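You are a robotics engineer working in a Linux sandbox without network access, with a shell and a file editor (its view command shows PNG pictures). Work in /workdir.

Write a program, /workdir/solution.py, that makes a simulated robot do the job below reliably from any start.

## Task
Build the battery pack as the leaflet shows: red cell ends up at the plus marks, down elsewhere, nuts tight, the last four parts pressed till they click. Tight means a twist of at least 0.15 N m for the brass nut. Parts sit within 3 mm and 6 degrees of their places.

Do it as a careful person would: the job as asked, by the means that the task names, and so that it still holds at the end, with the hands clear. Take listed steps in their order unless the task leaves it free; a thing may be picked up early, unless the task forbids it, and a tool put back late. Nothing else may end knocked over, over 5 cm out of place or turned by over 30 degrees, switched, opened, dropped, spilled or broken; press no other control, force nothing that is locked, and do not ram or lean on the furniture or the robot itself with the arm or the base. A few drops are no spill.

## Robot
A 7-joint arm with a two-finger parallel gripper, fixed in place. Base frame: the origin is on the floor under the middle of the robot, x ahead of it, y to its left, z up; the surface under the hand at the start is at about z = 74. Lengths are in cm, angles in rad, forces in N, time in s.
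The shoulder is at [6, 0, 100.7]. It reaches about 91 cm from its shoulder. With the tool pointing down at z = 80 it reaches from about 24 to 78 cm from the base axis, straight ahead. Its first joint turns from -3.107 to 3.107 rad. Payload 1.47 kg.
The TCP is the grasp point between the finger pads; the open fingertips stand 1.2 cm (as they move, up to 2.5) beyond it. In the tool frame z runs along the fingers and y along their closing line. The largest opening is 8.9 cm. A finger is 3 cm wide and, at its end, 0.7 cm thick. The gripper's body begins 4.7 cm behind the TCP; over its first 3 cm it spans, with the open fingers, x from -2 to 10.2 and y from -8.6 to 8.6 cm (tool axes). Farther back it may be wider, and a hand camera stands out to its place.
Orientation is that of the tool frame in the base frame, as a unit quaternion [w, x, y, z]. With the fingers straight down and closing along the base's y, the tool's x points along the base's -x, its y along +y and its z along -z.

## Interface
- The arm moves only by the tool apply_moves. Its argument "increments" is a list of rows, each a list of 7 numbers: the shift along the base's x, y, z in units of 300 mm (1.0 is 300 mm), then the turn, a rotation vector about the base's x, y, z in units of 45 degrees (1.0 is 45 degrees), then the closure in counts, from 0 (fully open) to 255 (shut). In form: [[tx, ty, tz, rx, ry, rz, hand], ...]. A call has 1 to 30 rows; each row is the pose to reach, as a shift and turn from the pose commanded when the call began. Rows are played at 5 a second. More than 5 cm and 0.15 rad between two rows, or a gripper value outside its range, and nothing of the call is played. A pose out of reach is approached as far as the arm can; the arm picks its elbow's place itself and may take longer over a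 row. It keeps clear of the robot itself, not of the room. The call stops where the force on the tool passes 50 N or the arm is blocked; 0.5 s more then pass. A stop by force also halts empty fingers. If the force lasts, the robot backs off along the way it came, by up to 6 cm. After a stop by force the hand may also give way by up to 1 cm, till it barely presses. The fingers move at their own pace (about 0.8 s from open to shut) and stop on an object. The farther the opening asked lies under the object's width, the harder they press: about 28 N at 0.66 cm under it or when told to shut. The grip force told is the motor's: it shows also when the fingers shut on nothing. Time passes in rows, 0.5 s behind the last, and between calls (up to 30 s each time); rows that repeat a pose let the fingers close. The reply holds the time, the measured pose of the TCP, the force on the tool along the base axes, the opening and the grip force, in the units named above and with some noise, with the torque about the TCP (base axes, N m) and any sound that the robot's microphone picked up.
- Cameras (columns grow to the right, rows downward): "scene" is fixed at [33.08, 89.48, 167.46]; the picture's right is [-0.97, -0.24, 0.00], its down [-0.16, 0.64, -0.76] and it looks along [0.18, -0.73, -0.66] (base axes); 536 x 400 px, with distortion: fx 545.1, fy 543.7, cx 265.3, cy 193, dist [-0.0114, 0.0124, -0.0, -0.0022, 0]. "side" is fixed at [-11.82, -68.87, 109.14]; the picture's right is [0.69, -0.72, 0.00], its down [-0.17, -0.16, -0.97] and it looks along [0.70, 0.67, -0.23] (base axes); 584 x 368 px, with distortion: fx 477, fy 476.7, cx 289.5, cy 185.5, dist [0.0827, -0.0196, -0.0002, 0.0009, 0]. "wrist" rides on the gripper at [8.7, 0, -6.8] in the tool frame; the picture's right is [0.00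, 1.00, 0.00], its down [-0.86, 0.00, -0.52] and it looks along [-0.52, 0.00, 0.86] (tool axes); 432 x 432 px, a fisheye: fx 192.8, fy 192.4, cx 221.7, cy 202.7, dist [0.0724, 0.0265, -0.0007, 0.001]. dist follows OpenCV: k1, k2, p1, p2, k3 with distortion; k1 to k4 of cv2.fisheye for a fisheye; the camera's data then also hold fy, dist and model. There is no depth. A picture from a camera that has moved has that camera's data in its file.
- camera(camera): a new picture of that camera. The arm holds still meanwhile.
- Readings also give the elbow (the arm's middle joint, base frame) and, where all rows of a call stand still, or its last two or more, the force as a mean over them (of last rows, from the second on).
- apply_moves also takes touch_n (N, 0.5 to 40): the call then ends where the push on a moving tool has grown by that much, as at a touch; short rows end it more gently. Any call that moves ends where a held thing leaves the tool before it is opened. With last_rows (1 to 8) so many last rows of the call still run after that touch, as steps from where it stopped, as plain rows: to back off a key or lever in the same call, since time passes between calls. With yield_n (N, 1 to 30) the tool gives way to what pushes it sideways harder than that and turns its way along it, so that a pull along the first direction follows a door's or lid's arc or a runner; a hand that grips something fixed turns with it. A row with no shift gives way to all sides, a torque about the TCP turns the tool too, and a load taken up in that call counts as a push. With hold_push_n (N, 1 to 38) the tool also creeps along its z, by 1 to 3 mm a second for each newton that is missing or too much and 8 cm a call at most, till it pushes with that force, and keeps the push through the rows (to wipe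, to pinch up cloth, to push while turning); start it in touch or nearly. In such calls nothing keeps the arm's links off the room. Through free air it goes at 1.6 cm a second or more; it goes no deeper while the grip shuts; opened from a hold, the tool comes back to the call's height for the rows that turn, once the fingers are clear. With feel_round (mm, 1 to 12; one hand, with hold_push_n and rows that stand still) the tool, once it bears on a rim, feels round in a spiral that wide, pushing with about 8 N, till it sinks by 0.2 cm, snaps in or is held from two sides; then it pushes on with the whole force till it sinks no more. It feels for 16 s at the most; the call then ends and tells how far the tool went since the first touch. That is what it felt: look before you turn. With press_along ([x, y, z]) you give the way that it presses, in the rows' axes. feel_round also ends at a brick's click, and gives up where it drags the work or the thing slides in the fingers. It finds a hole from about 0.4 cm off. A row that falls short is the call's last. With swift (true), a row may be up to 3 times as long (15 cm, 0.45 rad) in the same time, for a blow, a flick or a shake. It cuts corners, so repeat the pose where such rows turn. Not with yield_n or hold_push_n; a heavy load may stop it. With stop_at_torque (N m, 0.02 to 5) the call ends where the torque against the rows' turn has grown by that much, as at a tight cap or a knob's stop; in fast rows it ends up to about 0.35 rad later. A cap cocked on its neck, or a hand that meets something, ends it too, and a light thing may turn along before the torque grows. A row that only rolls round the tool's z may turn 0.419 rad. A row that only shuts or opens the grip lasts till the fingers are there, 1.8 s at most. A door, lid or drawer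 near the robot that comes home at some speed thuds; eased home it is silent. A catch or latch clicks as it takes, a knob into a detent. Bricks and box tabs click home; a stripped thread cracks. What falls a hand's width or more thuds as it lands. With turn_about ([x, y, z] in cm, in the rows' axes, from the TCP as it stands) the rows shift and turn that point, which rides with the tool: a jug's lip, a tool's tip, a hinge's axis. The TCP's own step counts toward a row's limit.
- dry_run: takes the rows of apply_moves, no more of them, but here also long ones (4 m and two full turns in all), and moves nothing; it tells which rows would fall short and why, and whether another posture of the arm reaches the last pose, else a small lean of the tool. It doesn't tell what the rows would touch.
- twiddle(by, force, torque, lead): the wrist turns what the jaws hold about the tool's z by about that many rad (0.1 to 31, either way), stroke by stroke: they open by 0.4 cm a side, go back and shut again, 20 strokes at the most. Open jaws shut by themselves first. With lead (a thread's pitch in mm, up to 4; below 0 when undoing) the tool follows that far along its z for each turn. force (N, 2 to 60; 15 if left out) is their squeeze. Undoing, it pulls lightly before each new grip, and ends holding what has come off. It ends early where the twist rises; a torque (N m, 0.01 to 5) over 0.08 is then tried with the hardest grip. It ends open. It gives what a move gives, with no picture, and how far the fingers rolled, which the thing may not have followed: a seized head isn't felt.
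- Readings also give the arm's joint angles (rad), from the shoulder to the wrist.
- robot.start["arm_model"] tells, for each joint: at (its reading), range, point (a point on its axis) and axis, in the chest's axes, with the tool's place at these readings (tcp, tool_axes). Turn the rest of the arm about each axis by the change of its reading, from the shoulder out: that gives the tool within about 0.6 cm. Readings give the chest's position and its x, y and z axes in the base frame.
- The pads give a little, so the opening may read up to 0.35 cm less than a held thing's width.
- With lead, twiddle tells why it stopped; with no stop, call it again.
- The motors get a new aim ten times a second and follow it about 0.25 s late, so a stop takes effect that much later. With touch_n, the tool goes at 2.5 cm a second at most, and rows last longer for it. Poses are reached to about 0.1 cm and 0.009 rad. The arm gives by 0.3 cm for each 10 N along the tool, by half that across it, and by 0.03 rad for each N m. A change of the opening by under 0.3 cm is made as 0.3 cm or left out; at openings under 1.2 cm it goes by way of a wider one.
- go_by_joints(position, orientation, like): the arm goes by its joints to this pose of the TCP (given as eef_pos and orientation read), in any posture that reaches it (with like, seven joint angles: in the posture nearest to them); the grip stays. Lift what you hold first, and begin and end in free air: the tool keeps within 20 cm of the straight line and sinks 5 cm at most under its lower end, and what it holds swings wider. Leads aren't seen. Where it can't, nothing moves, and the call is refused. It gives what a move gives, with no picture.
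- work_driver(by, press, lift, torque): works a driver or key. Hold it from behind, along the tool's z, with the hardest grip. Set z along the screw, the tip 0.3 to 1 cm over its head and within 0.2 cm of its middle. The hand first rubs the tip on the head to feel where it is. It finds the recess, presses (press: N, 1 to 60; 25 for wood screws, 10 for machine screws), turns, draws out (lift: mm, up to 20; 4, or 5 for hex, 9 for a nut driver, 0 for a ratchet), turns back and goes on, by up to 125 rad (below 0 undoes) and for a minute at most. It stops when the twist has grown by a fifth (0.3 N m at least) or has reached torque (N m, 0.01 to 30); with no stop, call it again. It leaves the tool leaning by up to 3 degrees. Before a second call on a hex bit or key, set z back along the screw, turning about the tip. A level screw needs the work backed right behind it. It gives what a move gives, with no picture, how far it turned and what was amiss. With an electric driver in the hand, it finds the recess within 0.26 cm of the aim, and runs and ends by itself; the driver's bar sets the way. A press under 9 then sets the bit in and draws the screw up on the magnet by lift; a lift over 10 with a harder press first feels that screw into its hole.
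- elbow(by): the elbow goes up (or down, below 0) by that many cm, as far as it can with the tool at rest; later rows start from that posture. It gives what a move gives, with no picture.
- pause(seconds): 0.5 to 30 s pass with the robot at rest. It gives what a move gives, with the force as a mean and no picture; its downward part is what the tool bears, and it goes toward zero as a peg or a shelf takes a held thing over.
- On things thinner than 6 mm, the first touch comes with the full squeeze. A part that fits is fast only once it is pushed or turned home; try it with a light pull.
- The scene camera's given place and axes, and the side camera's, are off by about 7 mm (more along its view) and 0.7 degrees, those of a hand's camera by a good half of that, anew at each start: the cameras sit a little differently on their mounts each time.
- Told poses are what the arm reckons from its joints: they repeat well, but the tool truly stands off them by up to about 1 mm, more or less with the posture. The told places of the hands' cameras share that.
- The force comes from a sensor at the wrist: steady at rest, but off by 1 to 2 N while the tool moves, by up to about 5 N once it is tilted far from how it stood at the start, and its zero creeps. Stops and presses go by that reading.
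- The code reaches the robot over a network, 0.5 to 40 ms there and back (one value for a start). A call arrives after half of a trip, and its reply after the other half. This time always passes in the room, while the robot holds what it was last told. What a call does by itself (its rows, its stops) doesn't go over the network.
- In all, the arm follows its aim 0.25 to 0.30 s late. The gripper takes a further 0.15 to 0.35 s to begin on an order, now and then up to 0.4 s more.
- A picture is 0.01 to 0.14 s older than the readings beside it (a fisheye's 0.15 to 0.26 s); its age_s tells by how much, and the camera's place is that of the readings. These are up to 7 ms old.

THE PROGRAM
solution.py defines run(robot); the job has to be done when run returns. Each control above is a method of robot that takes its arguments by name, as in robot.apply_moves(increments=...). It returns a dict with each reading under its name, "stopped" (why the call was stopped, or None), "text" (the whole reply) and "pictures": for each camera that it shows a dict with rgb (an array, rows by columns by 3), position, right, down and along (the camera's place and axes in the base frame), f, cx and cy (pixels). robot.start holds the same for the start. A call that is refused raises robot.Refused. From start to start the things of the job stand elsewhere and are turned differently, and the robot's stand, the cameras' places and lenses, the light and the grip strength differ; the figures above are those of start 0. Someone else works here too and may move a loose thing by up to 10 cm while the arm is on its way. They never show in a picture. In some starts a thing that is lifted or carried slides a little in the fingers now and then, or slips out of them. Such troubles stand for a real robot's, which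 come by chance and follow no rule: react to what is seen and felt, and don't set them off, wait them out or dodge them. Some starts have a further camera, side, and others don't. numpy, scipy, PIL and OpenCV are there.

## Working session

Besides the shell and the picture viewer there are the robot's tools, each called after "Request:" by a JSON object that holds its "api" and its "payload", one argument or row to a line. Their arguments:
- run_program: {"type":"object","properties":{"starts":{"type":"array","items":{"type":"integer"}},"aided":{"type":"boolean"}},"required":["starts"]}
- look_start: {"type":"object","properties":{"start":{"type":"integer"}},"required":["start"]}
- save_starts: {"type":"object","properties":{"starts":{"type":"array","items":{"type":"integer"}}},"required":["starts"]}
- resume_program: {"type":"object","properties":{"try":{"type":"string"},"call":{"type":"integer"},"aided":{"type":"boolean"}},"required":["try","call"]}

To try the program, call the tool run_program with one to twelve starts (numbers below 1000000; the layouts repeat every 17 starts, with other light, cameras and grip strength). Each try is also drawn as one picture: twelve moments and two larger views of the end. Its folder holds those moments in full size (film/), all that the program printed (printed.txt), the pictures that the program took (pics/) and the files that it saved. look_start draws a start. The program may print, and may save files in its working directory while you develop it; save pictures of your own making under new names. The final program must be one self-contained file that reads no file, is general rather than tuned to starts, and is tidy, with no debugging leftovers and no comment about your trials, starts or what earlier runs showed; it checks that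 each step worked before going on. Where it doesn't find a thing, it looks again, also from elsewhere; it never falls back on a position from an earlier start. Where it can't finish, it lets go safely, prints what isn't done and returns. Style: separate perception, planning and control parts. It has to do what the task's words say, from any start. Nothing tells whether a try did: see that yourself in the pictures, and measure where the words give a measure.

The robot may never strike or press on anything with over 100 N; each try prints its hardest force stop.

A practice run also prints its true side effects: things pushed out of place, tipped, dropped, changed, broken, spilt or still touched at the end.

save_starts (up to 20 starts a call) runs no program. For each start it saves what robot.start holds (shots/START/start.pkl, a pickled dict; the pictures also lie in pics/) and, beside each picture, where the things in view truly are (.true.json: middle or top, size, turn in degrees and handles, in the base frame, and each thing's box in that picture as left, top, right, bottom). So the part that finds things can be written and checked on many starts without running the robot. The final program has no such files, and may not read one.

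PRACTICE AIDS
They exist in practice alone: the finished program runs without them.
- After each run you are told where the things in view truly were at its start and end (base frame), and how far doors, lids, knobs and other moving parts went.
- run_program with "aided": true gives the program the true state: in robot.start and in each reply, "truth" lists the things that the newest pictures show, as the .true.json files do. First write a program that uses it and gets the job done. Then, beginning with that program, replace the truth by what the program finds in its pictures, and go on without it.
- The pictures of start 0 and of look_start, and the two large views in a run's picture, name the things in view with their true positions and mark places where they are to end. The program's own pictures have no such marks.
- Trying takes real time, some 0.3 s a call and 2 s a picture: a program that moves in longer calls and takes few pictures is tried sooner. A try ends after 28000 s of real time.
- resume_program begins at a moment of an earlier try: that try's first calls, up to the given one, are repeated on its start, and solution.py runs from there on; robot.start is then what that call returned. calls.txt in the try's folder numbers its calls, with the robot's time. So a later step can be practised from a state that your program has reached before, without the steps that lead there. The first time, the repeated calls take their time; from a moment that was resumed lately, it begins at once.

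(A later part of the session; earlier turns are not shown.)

Request:
{"api": "run_program", "payload": {
  "starts": [17,2,3,21,6,7,8,9],
  "aided": true
}}

```text
start 17: the program ran to its end; ended at 56 s after 45 calls; force stops 0; side effects: none; picture: runs/022_start17/film.png
truly, at the start (base frame, cm): battery cell middle [45.0, 12.5, 77.2], turned 169.0 degrees; battery cell middle [61.7, 12.3, 77.8], turned 90.0 degrees; battery cell middle [72.6, 8.0, 77.2], turned 136.0 degrees; battery cell middle [61.7, 16.7, 77.8], turned 90.0 degrees; battery cell middle [70.5, 16.7, 77.8], turned 90.0 degrees; battery cell middle [80.8, 14.2, 77.2], turned -18.0 degrees; battery cell middle [74.9, 16.7, 77.8], turned 90.0 degrees; battery cell middle [57.3, 12.3, 77.8], turned 90.0 degrees; battery cell middle [70.5, 12.3, 77.8], turned 90.0 degrees; battery cell middle [55.6, 23.7, 77.2], turned -17.0 degrees; contact plate middle [48.2, -31.1, 74.8], turned 111.0 degrees; brass nut middle [82.6, 7.7, 74.7], turned -63.0 degrees; brass nut middle [80.5, -2.8, 74.7], turned 158.0 degrees; circuit board middle [86.9, -32.0, 75.9], turned 121.0 degrees; pack case middle [45.9, -4.3, 77.0], turned -174.0 degrees; blade fuse middle [49.8, 11.7, 74.4], turned -70.0 degrees
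truly, at the end (base frame, cm): battery cell middle [45.0, 12.5, 77.2], turned 169.0 degrees; battery cell middle [61.7, 12.3, 77.8], turned 90.0 degrees; battery cell middle [72.6, 8.0, 77.2], turned 136.0 degrees; battery cell middle [61.7, 16.7, 77.8], turned 90.0 degrees; battery cell middle [70.5, 16.7, 77.8], turned 90.0 degrees; battery cell middle [80.8, 14.2, 77.2], turned -18.0 degrees; battery cell middle [74.9, 16.7, 77.8], turned 90.0 degrees; battery cell middle [57.3, 12.3, 77.8], turned 90.0 degrees; battery cell middle [70.5, 12.3, 77.8], turned 90.0 degrees; battery cell middle [55.6, 23.7, 77.2], turned -17.0 degrees; contact plate middle [48.2, -31.1, 74.8], turned 111.0 degrees; brass nut middle [82.6, 7.7, 74.7], turned -63.0 degrees; brass nut middle [80.5, -2.8, 74.7], turned 158.0 degrees; circuit board middle [86.9, -32.0, 75.9], turned 121.0 degrees; pack case middle [45.9, -4.3, 77.0], turned -174.0 degrees; blade fuse middle [49.8, 11.7, 74.4], turned -70.0 degrees
[ 0.852 -0.175 -0.888  1.918 -0.14   1.332  0.113]
[ 0.852 -0.171 -0.892  1.916 -0.138  1.332  0.11 ]
[ 0.649  0.955 -1.082  1.248  0.559  1.531  2.073]
[ 1.339 -0.244 -0.581  2.04  -0.138  1.309  0.113]
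[ 0.363  0.126 -1.23   1.873  0.164  0.929 -0.115]
[ 0.791  0.696 -0.611  1.063  0.447  1.136 -0.201]

start 2: the program ran to its end; ended at 54 s after 44 calls; force stops 0; side effects: none; picture: runs/022_start2/film.png
truly, at the start (base frame, cm): battery cell middle [42.6, 28.1, 77.2], turned -19.0 degrees; battery cell middle [58.6, 13.7, 77.8], turned 95.0 degrees; battery cell middle [63.0, 14.0, 77.8], turned 95.0 degrees; battery cell middle [58.3, 18.1, 77.8], turned 95.0 degrees; battery cell middle [65.6, 26.6, 77.2], turned 83.0 degrees; battery cell middle [71.8, 14.8, 77.8], turned 95.0 degrees; battery cell middle [71.4, 19.2, 77.8], turned 95.0 degrees; battery cell middle [39.5, 20.7, 77.2], turned 18.0 degrees; battery cell middle [67.4, 14.4, 77.8], turned 95.0 degrees; battery cell middle [61.6, 33.1, 77.2], turned -159.0 degrees; contact plate middle [68.9, -30.8, 75.4], turned 21.0 degrees; brass nut middle [67.5, 6.7, 74.7], turned -24.0 degrees; brass nut middle [70.8, 1.9, 74.7], turned 21.0 degrees; circuit board middle [75.9, -17.7, 75.9], turned -114.0 degrees; pack case middle [36.7, -6.8, 77.0], turned 115.0 degrees; blade fuse middle [77.2, -9.1, 74.4], turned -134.0 degrees
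truly, at the end (base frame, cm): battery cell middle [42.6, 28.1, 77.2], turned -19.0 degrees; battery cell middle [58.6, 13.7, 77.8], turned 95.0 degrees; battery cell middle [63.0, 14.0, 77.8], turned 95.0 degrees; battery cell middle [58.3, 18.1, 77.8], turned 95.0 degrees; battery cell middle [65.6, 26.6, 77.2], turned 83.0 degrees; battery cell middle [71.8, 14.8, 77.8], turned 95.0 degrees; battery cell middle [71.4, 19.2, 77.8], turned 95.0 degrees; battery cell middle [39.5, 20.7, 77.2], turned 18.0 degrees; battery cell middle [67.4, 14.4, 77.8], turned 95.0 degrees; battery cell middle [61.6, 33.1, 77.2], turned -159.0 degrees; contact plate middle [68.9, -30.8, 75.4], turned 21.0 degrees; brass nut middle [67.5, 6.7, 74.7], turned -24.0 degrees; brass nut middle [70.8, 1.9, 74.7], turned 21.0 degrees; circuit board middle [75.9, -17.7, 75.9], turned -114.0 degrees; pack case middle [36.7, -6.8, 77.0], turned 115.0 degrees; blade fuse middle [77.2, -9.1, 74.4], turned -134.0 degrees
[ 0.347 -0.106 -0.384  1.909 -0.037  1.333  0.035]
[ 0.347 -0.106 -0.384  1.909 -0.037  1.333  0.035]
[ 0.475  0.543 -0.496  1.55   0.04   1.325  2.358]
[ 0.784 -0.201 -0.038  2.044 -0.007  1.299  0.   ]
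[-0.079  0.061 -0.695  1.873  0.051  0.923 -0.033]
[ 0.658  0.642 -0.278  1.07   0.199  1.101 -0.086]

start 3: the program ran to its end; ended at 56 s after 44 calls; force stops 0; side effects: none; picture: runs/022_start3/film.png
truly, at the start (base frame, cm): battery cell middle [45.0, 18.7, 77.2], turned -159.0 degrees; battery cell middle [61.7, 12.3, 77.8], turned 90.0 degrees; battery cell middle [66.1, 12.3, 77.8], turned 90.0 degrees; battery cell middle [61.7, 16.7, 77.8], turned 90.0 degrees; battery cell middle [72.2, 26.2, 77.2], turned 175.0 degrees; battery cell middle [80.6, 1.1, 77.2], turned 88.0 degrees; battery cell middle [74.9, 16.7, 77.8], turned 90.0 degrees; battery cell middle [47.8, 1.9, 77.2], turned -165.0 degrees; battery cell middle [70.5, 12.3, 77.8], turned 90.0 degrees; battery cell middle [63.3, 25.7, 77.2], turned 65.0 degrees; contact plate middle [67.4, -36.4, 76.4], turned -68.0 degrees; brass nut middle [75.2, 4.7, 74.7], turned 105.0 degrees; brass nut middle [69.8, 4.3, 74.7], turned 28.0 degrees; circuit board middle [81.5, -39.6, 75.2], turned 176.0 degrees; pack case middle [46.0, -26.7, 77.0], turned -118.0 degrees; blade fuse middle [51.3, -4.0, 74.4], turned -128.0 degrees
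truly, at the end (base frame, cm): battery cell middle [45.0, 18.7, 77.2], turned -159.0 degrees; battery cell middle [61.7, 12.3, 77.8], turned 90.0 degrees; battery cell middle [66.1, 12.3, 77.8], turned 90.0 degrees; battery cell middle [61.7, 16.7, 77.8], turned 90.0 degrees; battery cell middle [72.2, 26.2, 77.2], turned 175.0 degrees; battery cell middle [80.6, 1.1, 77.2], turned 88.0 degrees; battery cell middle [74.9, 16.7, 77.8], turned 90.0 degrees; battery cell middle [47.8, 1.9, 77.2], turned -165.0 degrees; battery cell middle [70.5, 12.3, 77.8], turned 90.0 degrees; battery cell middle [63.3, 25.7, 77.2], turned 65.0 degrees; contact plate middle [67.4, -36.4, 76.4], turned -68.0 degrees; brass nut middle [75.2, 4.7, 74.7], turned 105.0 degrees; brass nut middle [69.8, 4.3, 74.7], turned 28.0 degrees; circuit board middle [81.5, -39.6, 75.2], turned 176.0 degrees; pack case middle [46.0, -26.7, 77.0], turned -118.0 degrees; blade fuse middle [51.3, -4.0, 74.4], turned -128.0 degrees
[-0.421 -0.103  0.239  1.913  0.021  1.33  -0.017]
[-0.422 -0.103  0.239  1.913  0.023  1.328 -0.016]
[ 0.003  0.771 -0.065  1.1   -0.152  1.499  2.45 ]
[ 0.047 -0.236  0.524  2.044  0.119  1.306 -0.099]
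[-0.649  0.045 -0.225  1.874  0.016  0.922 -0.01 ]
[ 0.243  0.637  0.227  1.073 -0.155  1.098  0.068]

start 21: the program ran to its end; ended at 58 s after 44 calls; force stops 0; side effects: none; picture: runs/022_start21/film.png
truly, at the start (base frame, cm): battery cell middle [38.9, 35.4, 77.2], turned 83.0 degrees; battery cell middle [59.0, 30.2, 77.8], turned 90.0 degrees; battery cell middle [63.4, 30.2, 77.8], turned 90.0 degrees; battery cell middle [58.9, 34.6, 77.8], turned 90.0 degrees; battery cell middle [59.3, 43.5, 77.2], turned 53.0 degrees; battery cell middle [72.2, 30.2, 77.8], turned 90.0 degrees; battery cell middle [72.1, 34.6, 77.8], turned 90.0 degrees; battery cell middle [37.3, 19.5, 77.2], turned -90.0 degrees; battery cell middle [67.8, 30.2, 77.8], turned 90.0 degrees; battery cell middle [63.3, 34.6, 77.8], turned 90.0 degrees; contact plate middle [71.6, -0.7, 76.1], turned 172.0 degrees; brass nut middle [70.1, 24.4, 74.7], turned 137.0 degrees; brass nut middle [72.2, 18.7, 74.7], turned 96.0 degrees; circuit board middle [71.5, 17.0, 75.8], turned -1.0 degrees; pack case middle [50.9, -19.2, 77.0], turned 40.0 degrees; blade fuse middle [47.0, 18.9, 74.4], turned -117.0 degrees
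truly, at the end (base frame, cm): battery cell middle [38.9, 35.4, 77.2], turned 83.0 degrees; battery cell middle [59.0, 30.2, 77.8], turned 90.0 degrees; battery cell middle [63.4, 30.2, 77.8], turned 90.0 degrees; battery cell middle [58.9, 34.6, 77.8], turned 90.0 degrees; battery cell middle [59.3, 43.5, 77.2], turned 53.0 degrees; battery cell middle [72.2, 30.2, 77.8], turned 90.0 degrees; battery cell middle [72.1, 34.6, 77.8], turned 90.0 degrees; battery cell middle [37.3, 19.5, 77.2], turned -90.0 degrees; battery cell middle [67.8, 30.2, 77.8], turned 90.0 degrees; battery cell middle [63.3, 34.6, 77.8], turned 90.0 degrees; contact plate middle [71.6, -0.7, 76.1], turned 172.0 degrees; brass nut middle [70.1, 24.4, 74.7], turned 137.0 degrees; brass nut middle [72.2, 18.7, 74.7], turned 96.0 degrees; circuit board middle [71.5, 17.0, 75.8], turned -1.0 degrees; pack case middle [50.9, -19.2, 77.0], turned 40.0 degrees; blade fuse middle [47.0, 18.9, 74.4], turned -117.0 degrees
[ 0.572 -0.103 -0.325  1.909 -0.03   1.335  0.024]
[ 0.572 -0.105 -0.323  1.909 -0.031  1.333  0.024]
[ 0.745  0.602 -0.499  1.463  0.072  1.349  2.337]
[ 1.005 -0.206  0.021  2.051  0.009  1.292 -0.016]
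[ 0.129  0.058 -0.614  1.871  0.056  0.925 -0.04 ]
[ 0.869  0.634 -0.147  1.072  0.112  1.094 -0.049]

start 6: the program ran to its end; ended at 57 s after 45 calls; force stops 0; side effects: none; picture: runs/022_start6/film.png
truly, at the start (base frame, cm): battery cell middle [38.1, 7.3, 77.2], turned -162.0 degrees; battery cell middle [57.6, 12.5, 77.8], turned 94.0 degrees; battery cell middle [63.7, 9.6, 77.2], turned 88.0 degrees; battery cell middle [57.2, 16.9, 77.8], turned 94.0 degrees; battery cell middle [77.9, 23.8, 77.2], turned -147.0 degrees; battery cell middle [70.7, 13.5, 77.8], turned 94.0 degrees; battery cell middle [70.4, 17.9, 77.8], turned 94.0 degrees; battery cell middle [37.4, -4.6, 77.2], turned 104.0 degrees; battery cell middle [66.4, 13.2, 77.8], turned 94.0 degrees; battery cell middle [61.1, 20.5, 77.2], turned -7.0 degrees; contact plate middle [69.7, -23.3, 75.7], turned 145.0 degrees; brass nut middle [66.1, 4.8, 74.7], turned 52.0 degrees; brass nut middle [65.1, -0.7, 74.7], turned 104.0 degrees; circuit board middle [72.1, -11.7, 76.1], turned 173.0 degrees; pack case middle [39.9, -23.5, 77.0], turned -102.0 degrees; blade fuse middle [43.9, -0.5, 74.4], turned -127.0 degrees
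truly, at the end (base frame, cm): battery cell middle [38.1, 7.3, 77.2], turned -162.0 degrees; battery cell middle [57.6, 12.5, 77.8], turned 94.0 degrees; battery cell middle [63.7, 9.6, 77.2], turned 88.0 degrees; battery cell middle [57.2, 16.9, 77.8], turned 94.0 degrees; battery cell middle [77.9, 23.8, 77.2], turned -147.0 degrees; battery cell middle [70.7, 13.5, 77.8], turned 94.0 degrees; battery cell middle [70.4, 17.9, 77.8], turned 94.0 degrees; battery cell middle [37.4, -4.6, 77.2], turned 104.0 degrees; battery cell middle [66.4, 13.2, 77.8], turned 94.0 degrees; battery cell middle [61.1, 20.5, 77.2], turned -7.0 degrees; contact plate middle [69.7, -23.3, 75.7], turned 145.0 degrees; brass nut middle [66.1, 4.8, 74.7], turned 52.0 degrees; brass nut middle [65.1, -0.7, 74.7], turned 104.0 degrees; circuit board middle [72.1, -11.7, 76.1], turned 173.0 degrees; pack case middle [39.9, -23.5, 77.0], turned -102.0 degrees; blade fuse middle [43.9, -0.5, 74.4], turned -127.0 degrees
[ 0.827 -0.169 -0.906  1.911 -0.134  1.339  0.108]
[ 0.827 -0.169 -0.906  1.911 -0.134  1.339  0.106]
[ 0.696  0.764 -0.993  1.489  0.394  1.4    2.128]
[ 1.176 -0.223 -0.471  2.04  -0.112  1.306  0.096]
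[ 0.286  0.119 -1.183  1.871  0.143  0.925 -0.096]
[ 0.726  0.686 -0.567  1.065  0.414  1.134 -0.178]

start 7: the program ran to its end; ended at 56 s after 44 calls; force stops 0; side effects: none; picture: runs/022_start7/film.png
truly, at the start (base frame, cm): battery cell middle [42.1, 41.6, 77.2], turned -94.0 degrees; battery cell middle [56.7, 32.3, 77.8], turned 90.0 degrees; battery cell middle [73.8, 24.7, 77.2], turned -55.0 degrees; battery cell middle [56.7, 36.7, 77.8], turned 90.0 degrees; battery cell middle [54.2, 43.1, 77.2], turned -136.0 degrees; battery cell middle [68.3, 26.0, 77.2], turned -41.0 degrees; battery cell middle [69.9, 36.7, 77.8], turned 90.0 degrees; battery cell middle [41.8, 26.4, 77.2], turned 162.0 degrees; battery cell middle [65.5, 32.3, 77.8], turned 90.0 degrees; battery cell middle [69.0, 42.5, 77.2], turned 13.0 degrees; contact plate middle [59.9, -16.5, 75.2], turned 71.0 degrees; brass nut middle [60.3, 26.4, 74.7], turned -106.0 degrees; brass nut middle [64.9, 17.9, 74.7], turned -177.0 degrees; circuit board middle [74.1, -20.7, 75.8], turned 29.0 degrees; pack case middle [45.5, -8.3, 77.0], turned 86.0 degrees; blade fuse middle [76.0, 4.5, 74.4], turned 36.0 degrees
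truly, at the end (base frame, cm): battery cell middle [42.1, 41.6, 77.2], turned -94.0 degrees; battery cell middle [56.7, 32.3, 77.8], turned 90.0 degrees; battery cell middle [73.8, 24.7, 77.2], turned -55.0 degrees; battery cell middle [56.7, 36.7, 77.8], turned 90.0 degrees; battery cell middle [54.2, 43.1, 77.2], turned -136.0 degrees; battery cell middle [68.3, 26.0, 77.2], turned -41.0 degrees; battery cell middle [69.9, 36.7, 77.8], turned 90.0 degrees; battery cell middle [41.8, 26.4, 77.2], turned 162.0 degrees; battery cell middle [65.5, 32.3, 77.8], turned 90.0 degrees; battery cell middle [69.0, 42.5, 77.2], turned 13.0 degrees; contact plate middle [59.9, -16.5, 75.2], turned 71.0 degrees; brass nut middle [60.3, 26.4, 74.7], turned -106.0 degrees; brass nut middle [64.9, 17.9, 74.7], turned -177.0 degrees; circuit board middle [74.1, -20.7, 75.8], turned 29.0 degrees; pack case middle [45.5, -8.3, 77.0], turned 86.0 degrees; blade fuse middle [76.0, 4.5, 74.4], turned 36.0 degrees
[ 0.6   -0.106 -0.337  1.915 -0.037  1.323  0.031]
[ 0.6   -0.108 -0.337  1.916 -0.037  1.325  0.033]
[ 0.775  0.595 -0.522  1.48   0.077  1.344  2.335]
[ 1.026e+00 -2.010e-01  1.400e-02  2.046e+00  5.000e-03  1.295e+00
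 -2.000e-03]
[ 0.15   0.056 -0.623  1.874  0.045  0.922 -0.026]
[ 0.899  0.632 -0.178  1.072  0.127  1.094 -0.061]

start 8: the program ran to its end; ended at 58 s after 44 calls; force stops 0; side effects: none; picture: runs/022_start8/film.png
truly, at the start (base frame, cm): battery cell middle [45.1, 36.2, 77.2], turned -128.0 degrees; battery cell middle [56.7, 32.3, 77.8], turned 90.0 degrees; battery cell middle [61.1, 32.3, 77.8], turned 90.0 degrees; battery cell middle [56.7, 36.7, 77.8], turned 90.0 degrees; battery cell middle [73.1, 43.0, 77.2], turned -19.0 degrees; battery cell middle [67.5, 22.9, 77.2], turned -159.0 degrees; battery cell middle [69.9, 36.7, 77.8], turned 90.0 degrees; battery cell middle [42.3, 28.8, 77.2], turned -137.0 degrees; battery cell middle [65.5, 32.3, 77.8], turned 90.0 degrees; battery cell middle [61.1, 36.7, 77.8], turned 90.0 degrees; contact plate middle [65.3, 7.9, 75.7], turned -90.0 degrees; brass nut middle [72.1, 25.9, 74.7], turned -16.0 degrees; brass nut middle [76.7, 19.1, 74.7], turned 139.0 degrees; circuit board middle [72.8, -1.7, 75.0], turned -93.0 degrees; pack case middle [52.7, -14.2, 79.0], turned -93.0 degrees; blade fuse middle [50.9, 6.3, 74.8], turned -66.0 degrees
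truly, at the end (base frame, cm): battery cell middle [45.1, 36.2, 77.2], turned -128.0 degrees; battery cell middle [56.7, 32.3, 77.8], turned 90.0 degrees; battery cell middle [61.1, 32.3, 77.8], turned 90.0 degrees; battery cell middle [56.7, 36.7, 77.8], turned 90.0 degrees; battery cell middle [73.1, 43.0, 77.2], turned -19.0 degrees; battery cell middle [67.5, 22.9, 77.2], turned -159.0 degrees; battery cell middle [69.9, 36.7, 77.8], turned 90.0 degrees; battery cell middle [42.3, 28.8, 77.2], turned -137.0 degrees; battery cell middle [65.5, 32.3, 77.8], turned 90.0 degrees; battery cell middle [61.1, 36.7, 77.8], turned 90.0 degrees; contact plate middle [65.3, 7.9, 75.7], turned -90.0 degrees; brass nut middle [72.1, 25.9, 74.7], turned -16.0 degrees; brass nut middle [76.7, 19.1, 74.7], turned 139.0 degrees; circuit board middle [72.8, -1.7, 75.0], turned -93.0 degrees; pack case middle [52.7, -14.2, 79.0], turned -93.0 degrees; blade fuse middle [50.9, 6.3, 74.8], turned -66.0 degrees
[ 0.675 -0.108 -0.415  1.911 -0.044  1.33   0.037]
[ 0.677 -0.11  -0.415  1.913 -0.044  1.33   0.037]
[ 0.819  0.665 -0.62   1.41   0.148  1.375  2.288]
[ 1.164 -0.199 -0.117  2.042 -0.023  1.299  0.023]
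[ 0.398  0.079 -0.888  1.869  0.086  0.925 -0.056]
[ 1.012  0.651 -0.379  1.073  0.267  1.107 -0.115]

start 9: the program ran to its end; ended at 59 s after 45 calls; force stops 0; side effects: none; picture: runs/022_start9/film.png
truly, at the start (base frame, cm): battery cell middle [45.7, 21.5, 77.2], turned -137.0 degrees; battery cell middle [59.6, 13.4, 77.8], turned 83.0 degrees; battery cell middle [71.6, 2.8, 77.2], turned -56.0 degrees; battery cell middle [60.1, 17.8, 77.8], turned 83.0 degrees; battery cell middle [68.8, 16.7, 77.8], turned 83.0 degrees; battery cell middle [72.7, 11.8, 77.8], turned 83.0 degrees; battery cell middle [73.2, 16.2, 77.8], turned 83.0 degrees; battery cell middle [49.1, 12.1, 77.2], turned -106.0 degrees; battery cell middle [68.3, 12.4, 77.8], turned 83.0 degrees; battery cell middle [64.5, 17.3, 77.8], turned 83.0 degrees; contact plate middle [54.6, -29.4, 75.8], turned 73.0 degrees; brass nut middle [66.9, 6.0, 74.7], turned 23.0 degrees; brass nut middle [76.6, 1.3, 74.7], turned 78.0 degrees; circuit board middle [64.9, -41.1, 76.2], turned -129.0 degrees; pack case middle [46.9, -7.6, 77.0], turned 112.0 degrees; blade fuse middle [80.2, -24.8, 74.4], turned -140.0 degrees
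truly, at the end (base frame, cm): battery cell middle [45.7, 21.5, 77.2], turned -137.0 degrees; battery cell middle [59.6, 13.4, 77.8], turned 83.0 degrees; battery cell middle [71.6, 2.8, 77.2], turned -56.0 degrees; battery cell middle [60.1, 17.8, 77.8], turned 83.0 degrees; battery cell middle [68.8, 16.7, 77.8], turned 83.0 degrees; battery cell middle [72.7, 11.8, 77.8], turned 83.0 degrees; battery cell middle [73.2, 16.2, 77.8], turned 83.0 degrees; battery cell middle [49.1, 12.1, 77.2], turned -106.0 degrees; battery cell middle [68.3, 12.4, 77.8], turned 83.0 degrees; battery cell middle [64.5, 17.3, 77.8], turned 83.0 degrees; contact plate middle [54.6, -29.4, 75.8], turned 73.0 degrees; brass nut middle [66.9, 6.0, 74.7], turned 23.0 degrees; brass nut middle [76.6, 1.3, 74.7], turned 78.0 degrees; circuit board middle [64.9, -41.1, 76.2], turned -129.0 degrees; pack case middle [46.9, -7.6, 77.0], turned 112.0 degrees; blade fuse middle [80.2, -24.8, 74.4], turned -140.0 degrees
[ 0.552 -0.122 -0.628  1.908 -0.079  1.337  0.061]
[ 0.552 -0.124 -0.628  1.909 -0.08   1.337  0.059]
[ 0.562  0.845 -0.881  1.271  0.384  1.477  2.157]
[ 1.007 -0.209 -0.293  2.042 -0.063  1.302  0.049]
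[ 0.075  0.072 -0.92   1.874  0.079  0.922 -0.052]
[ 0.693  0.665 -0.447  1.068  0.325  1.119 -0.147]
```

```bash
cd /workdir && ls -R src dev && wc -l src/* dev/*.py && ls runs shots
```

```text
dev:
base.py
cam.py
core.py
e1.py
e10.py
e11.py
e12.py
e13.py
e14.py
e2.py
e3.py
e4.py
e5.py
e6.py
e7.py
e8.py
e9.py
f1.py
f2.py
f3.py
f4.py
f5.py
f6.py
fitdim.py
lib.py
mk.sh
mont.py
mounts.pkl
sv.py
x.py

src:
00_head.py
10_kit.py
20_vision.py
30_find.py
40_plan.py
50_arm.py
   215 src/00_head.py
    59 src/10_kit.py
   202 src/20_vision.py
    76 src/30_find.py
    77 src/40_plan.py
    96 src/50_arm.py
    29 dev/base.py
    32 dev/cam.py
   725 dev/core.py
    19 dev/e1.py
    22 dev/e10.py
    10 dev/e11.py
    25 dev/e12.py
    12 dev/e13.py
    17 dev/e14.py
    21 dev/e2.py
    36 dev/e3.py
    22 dev/e4.py
    18 dev/e5.py
    23 dev/e6.py
    13 dev/e7.py
    21 dev/e8.py
    14 dev/e9.py
    15 dev/f1.py
     7 dev/f2.py
    19 dev/f3.py
    17 dev/f4.py
    33 dev/f5.py
     7 dev/f6.py
    65 dev/fitdim.py
    61 dev/lib.py
    13 dev/mont.py
    20 dev/sv.py
    47 dev/x.py
  2088 total
runs:
002_start0
003_start0
004_start16
004_start8
005_start16
006_start0
006_start1
006_start12
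006_start4
006_start5
007_start16
008_start16
009_start16
010_start16
011_start16
012_start16
013_start16
014_start16
015_start16
016_start16
017_start16
018_start16
019_start16
020_start16
021_start16
022_start17
022_start2
022_start21
022_start3
022_start6
022_start7
022_start8
022_start9

shots:
0
1
10
11
12
13
14
15
16
2
3
4
5
6
7
8
9
```

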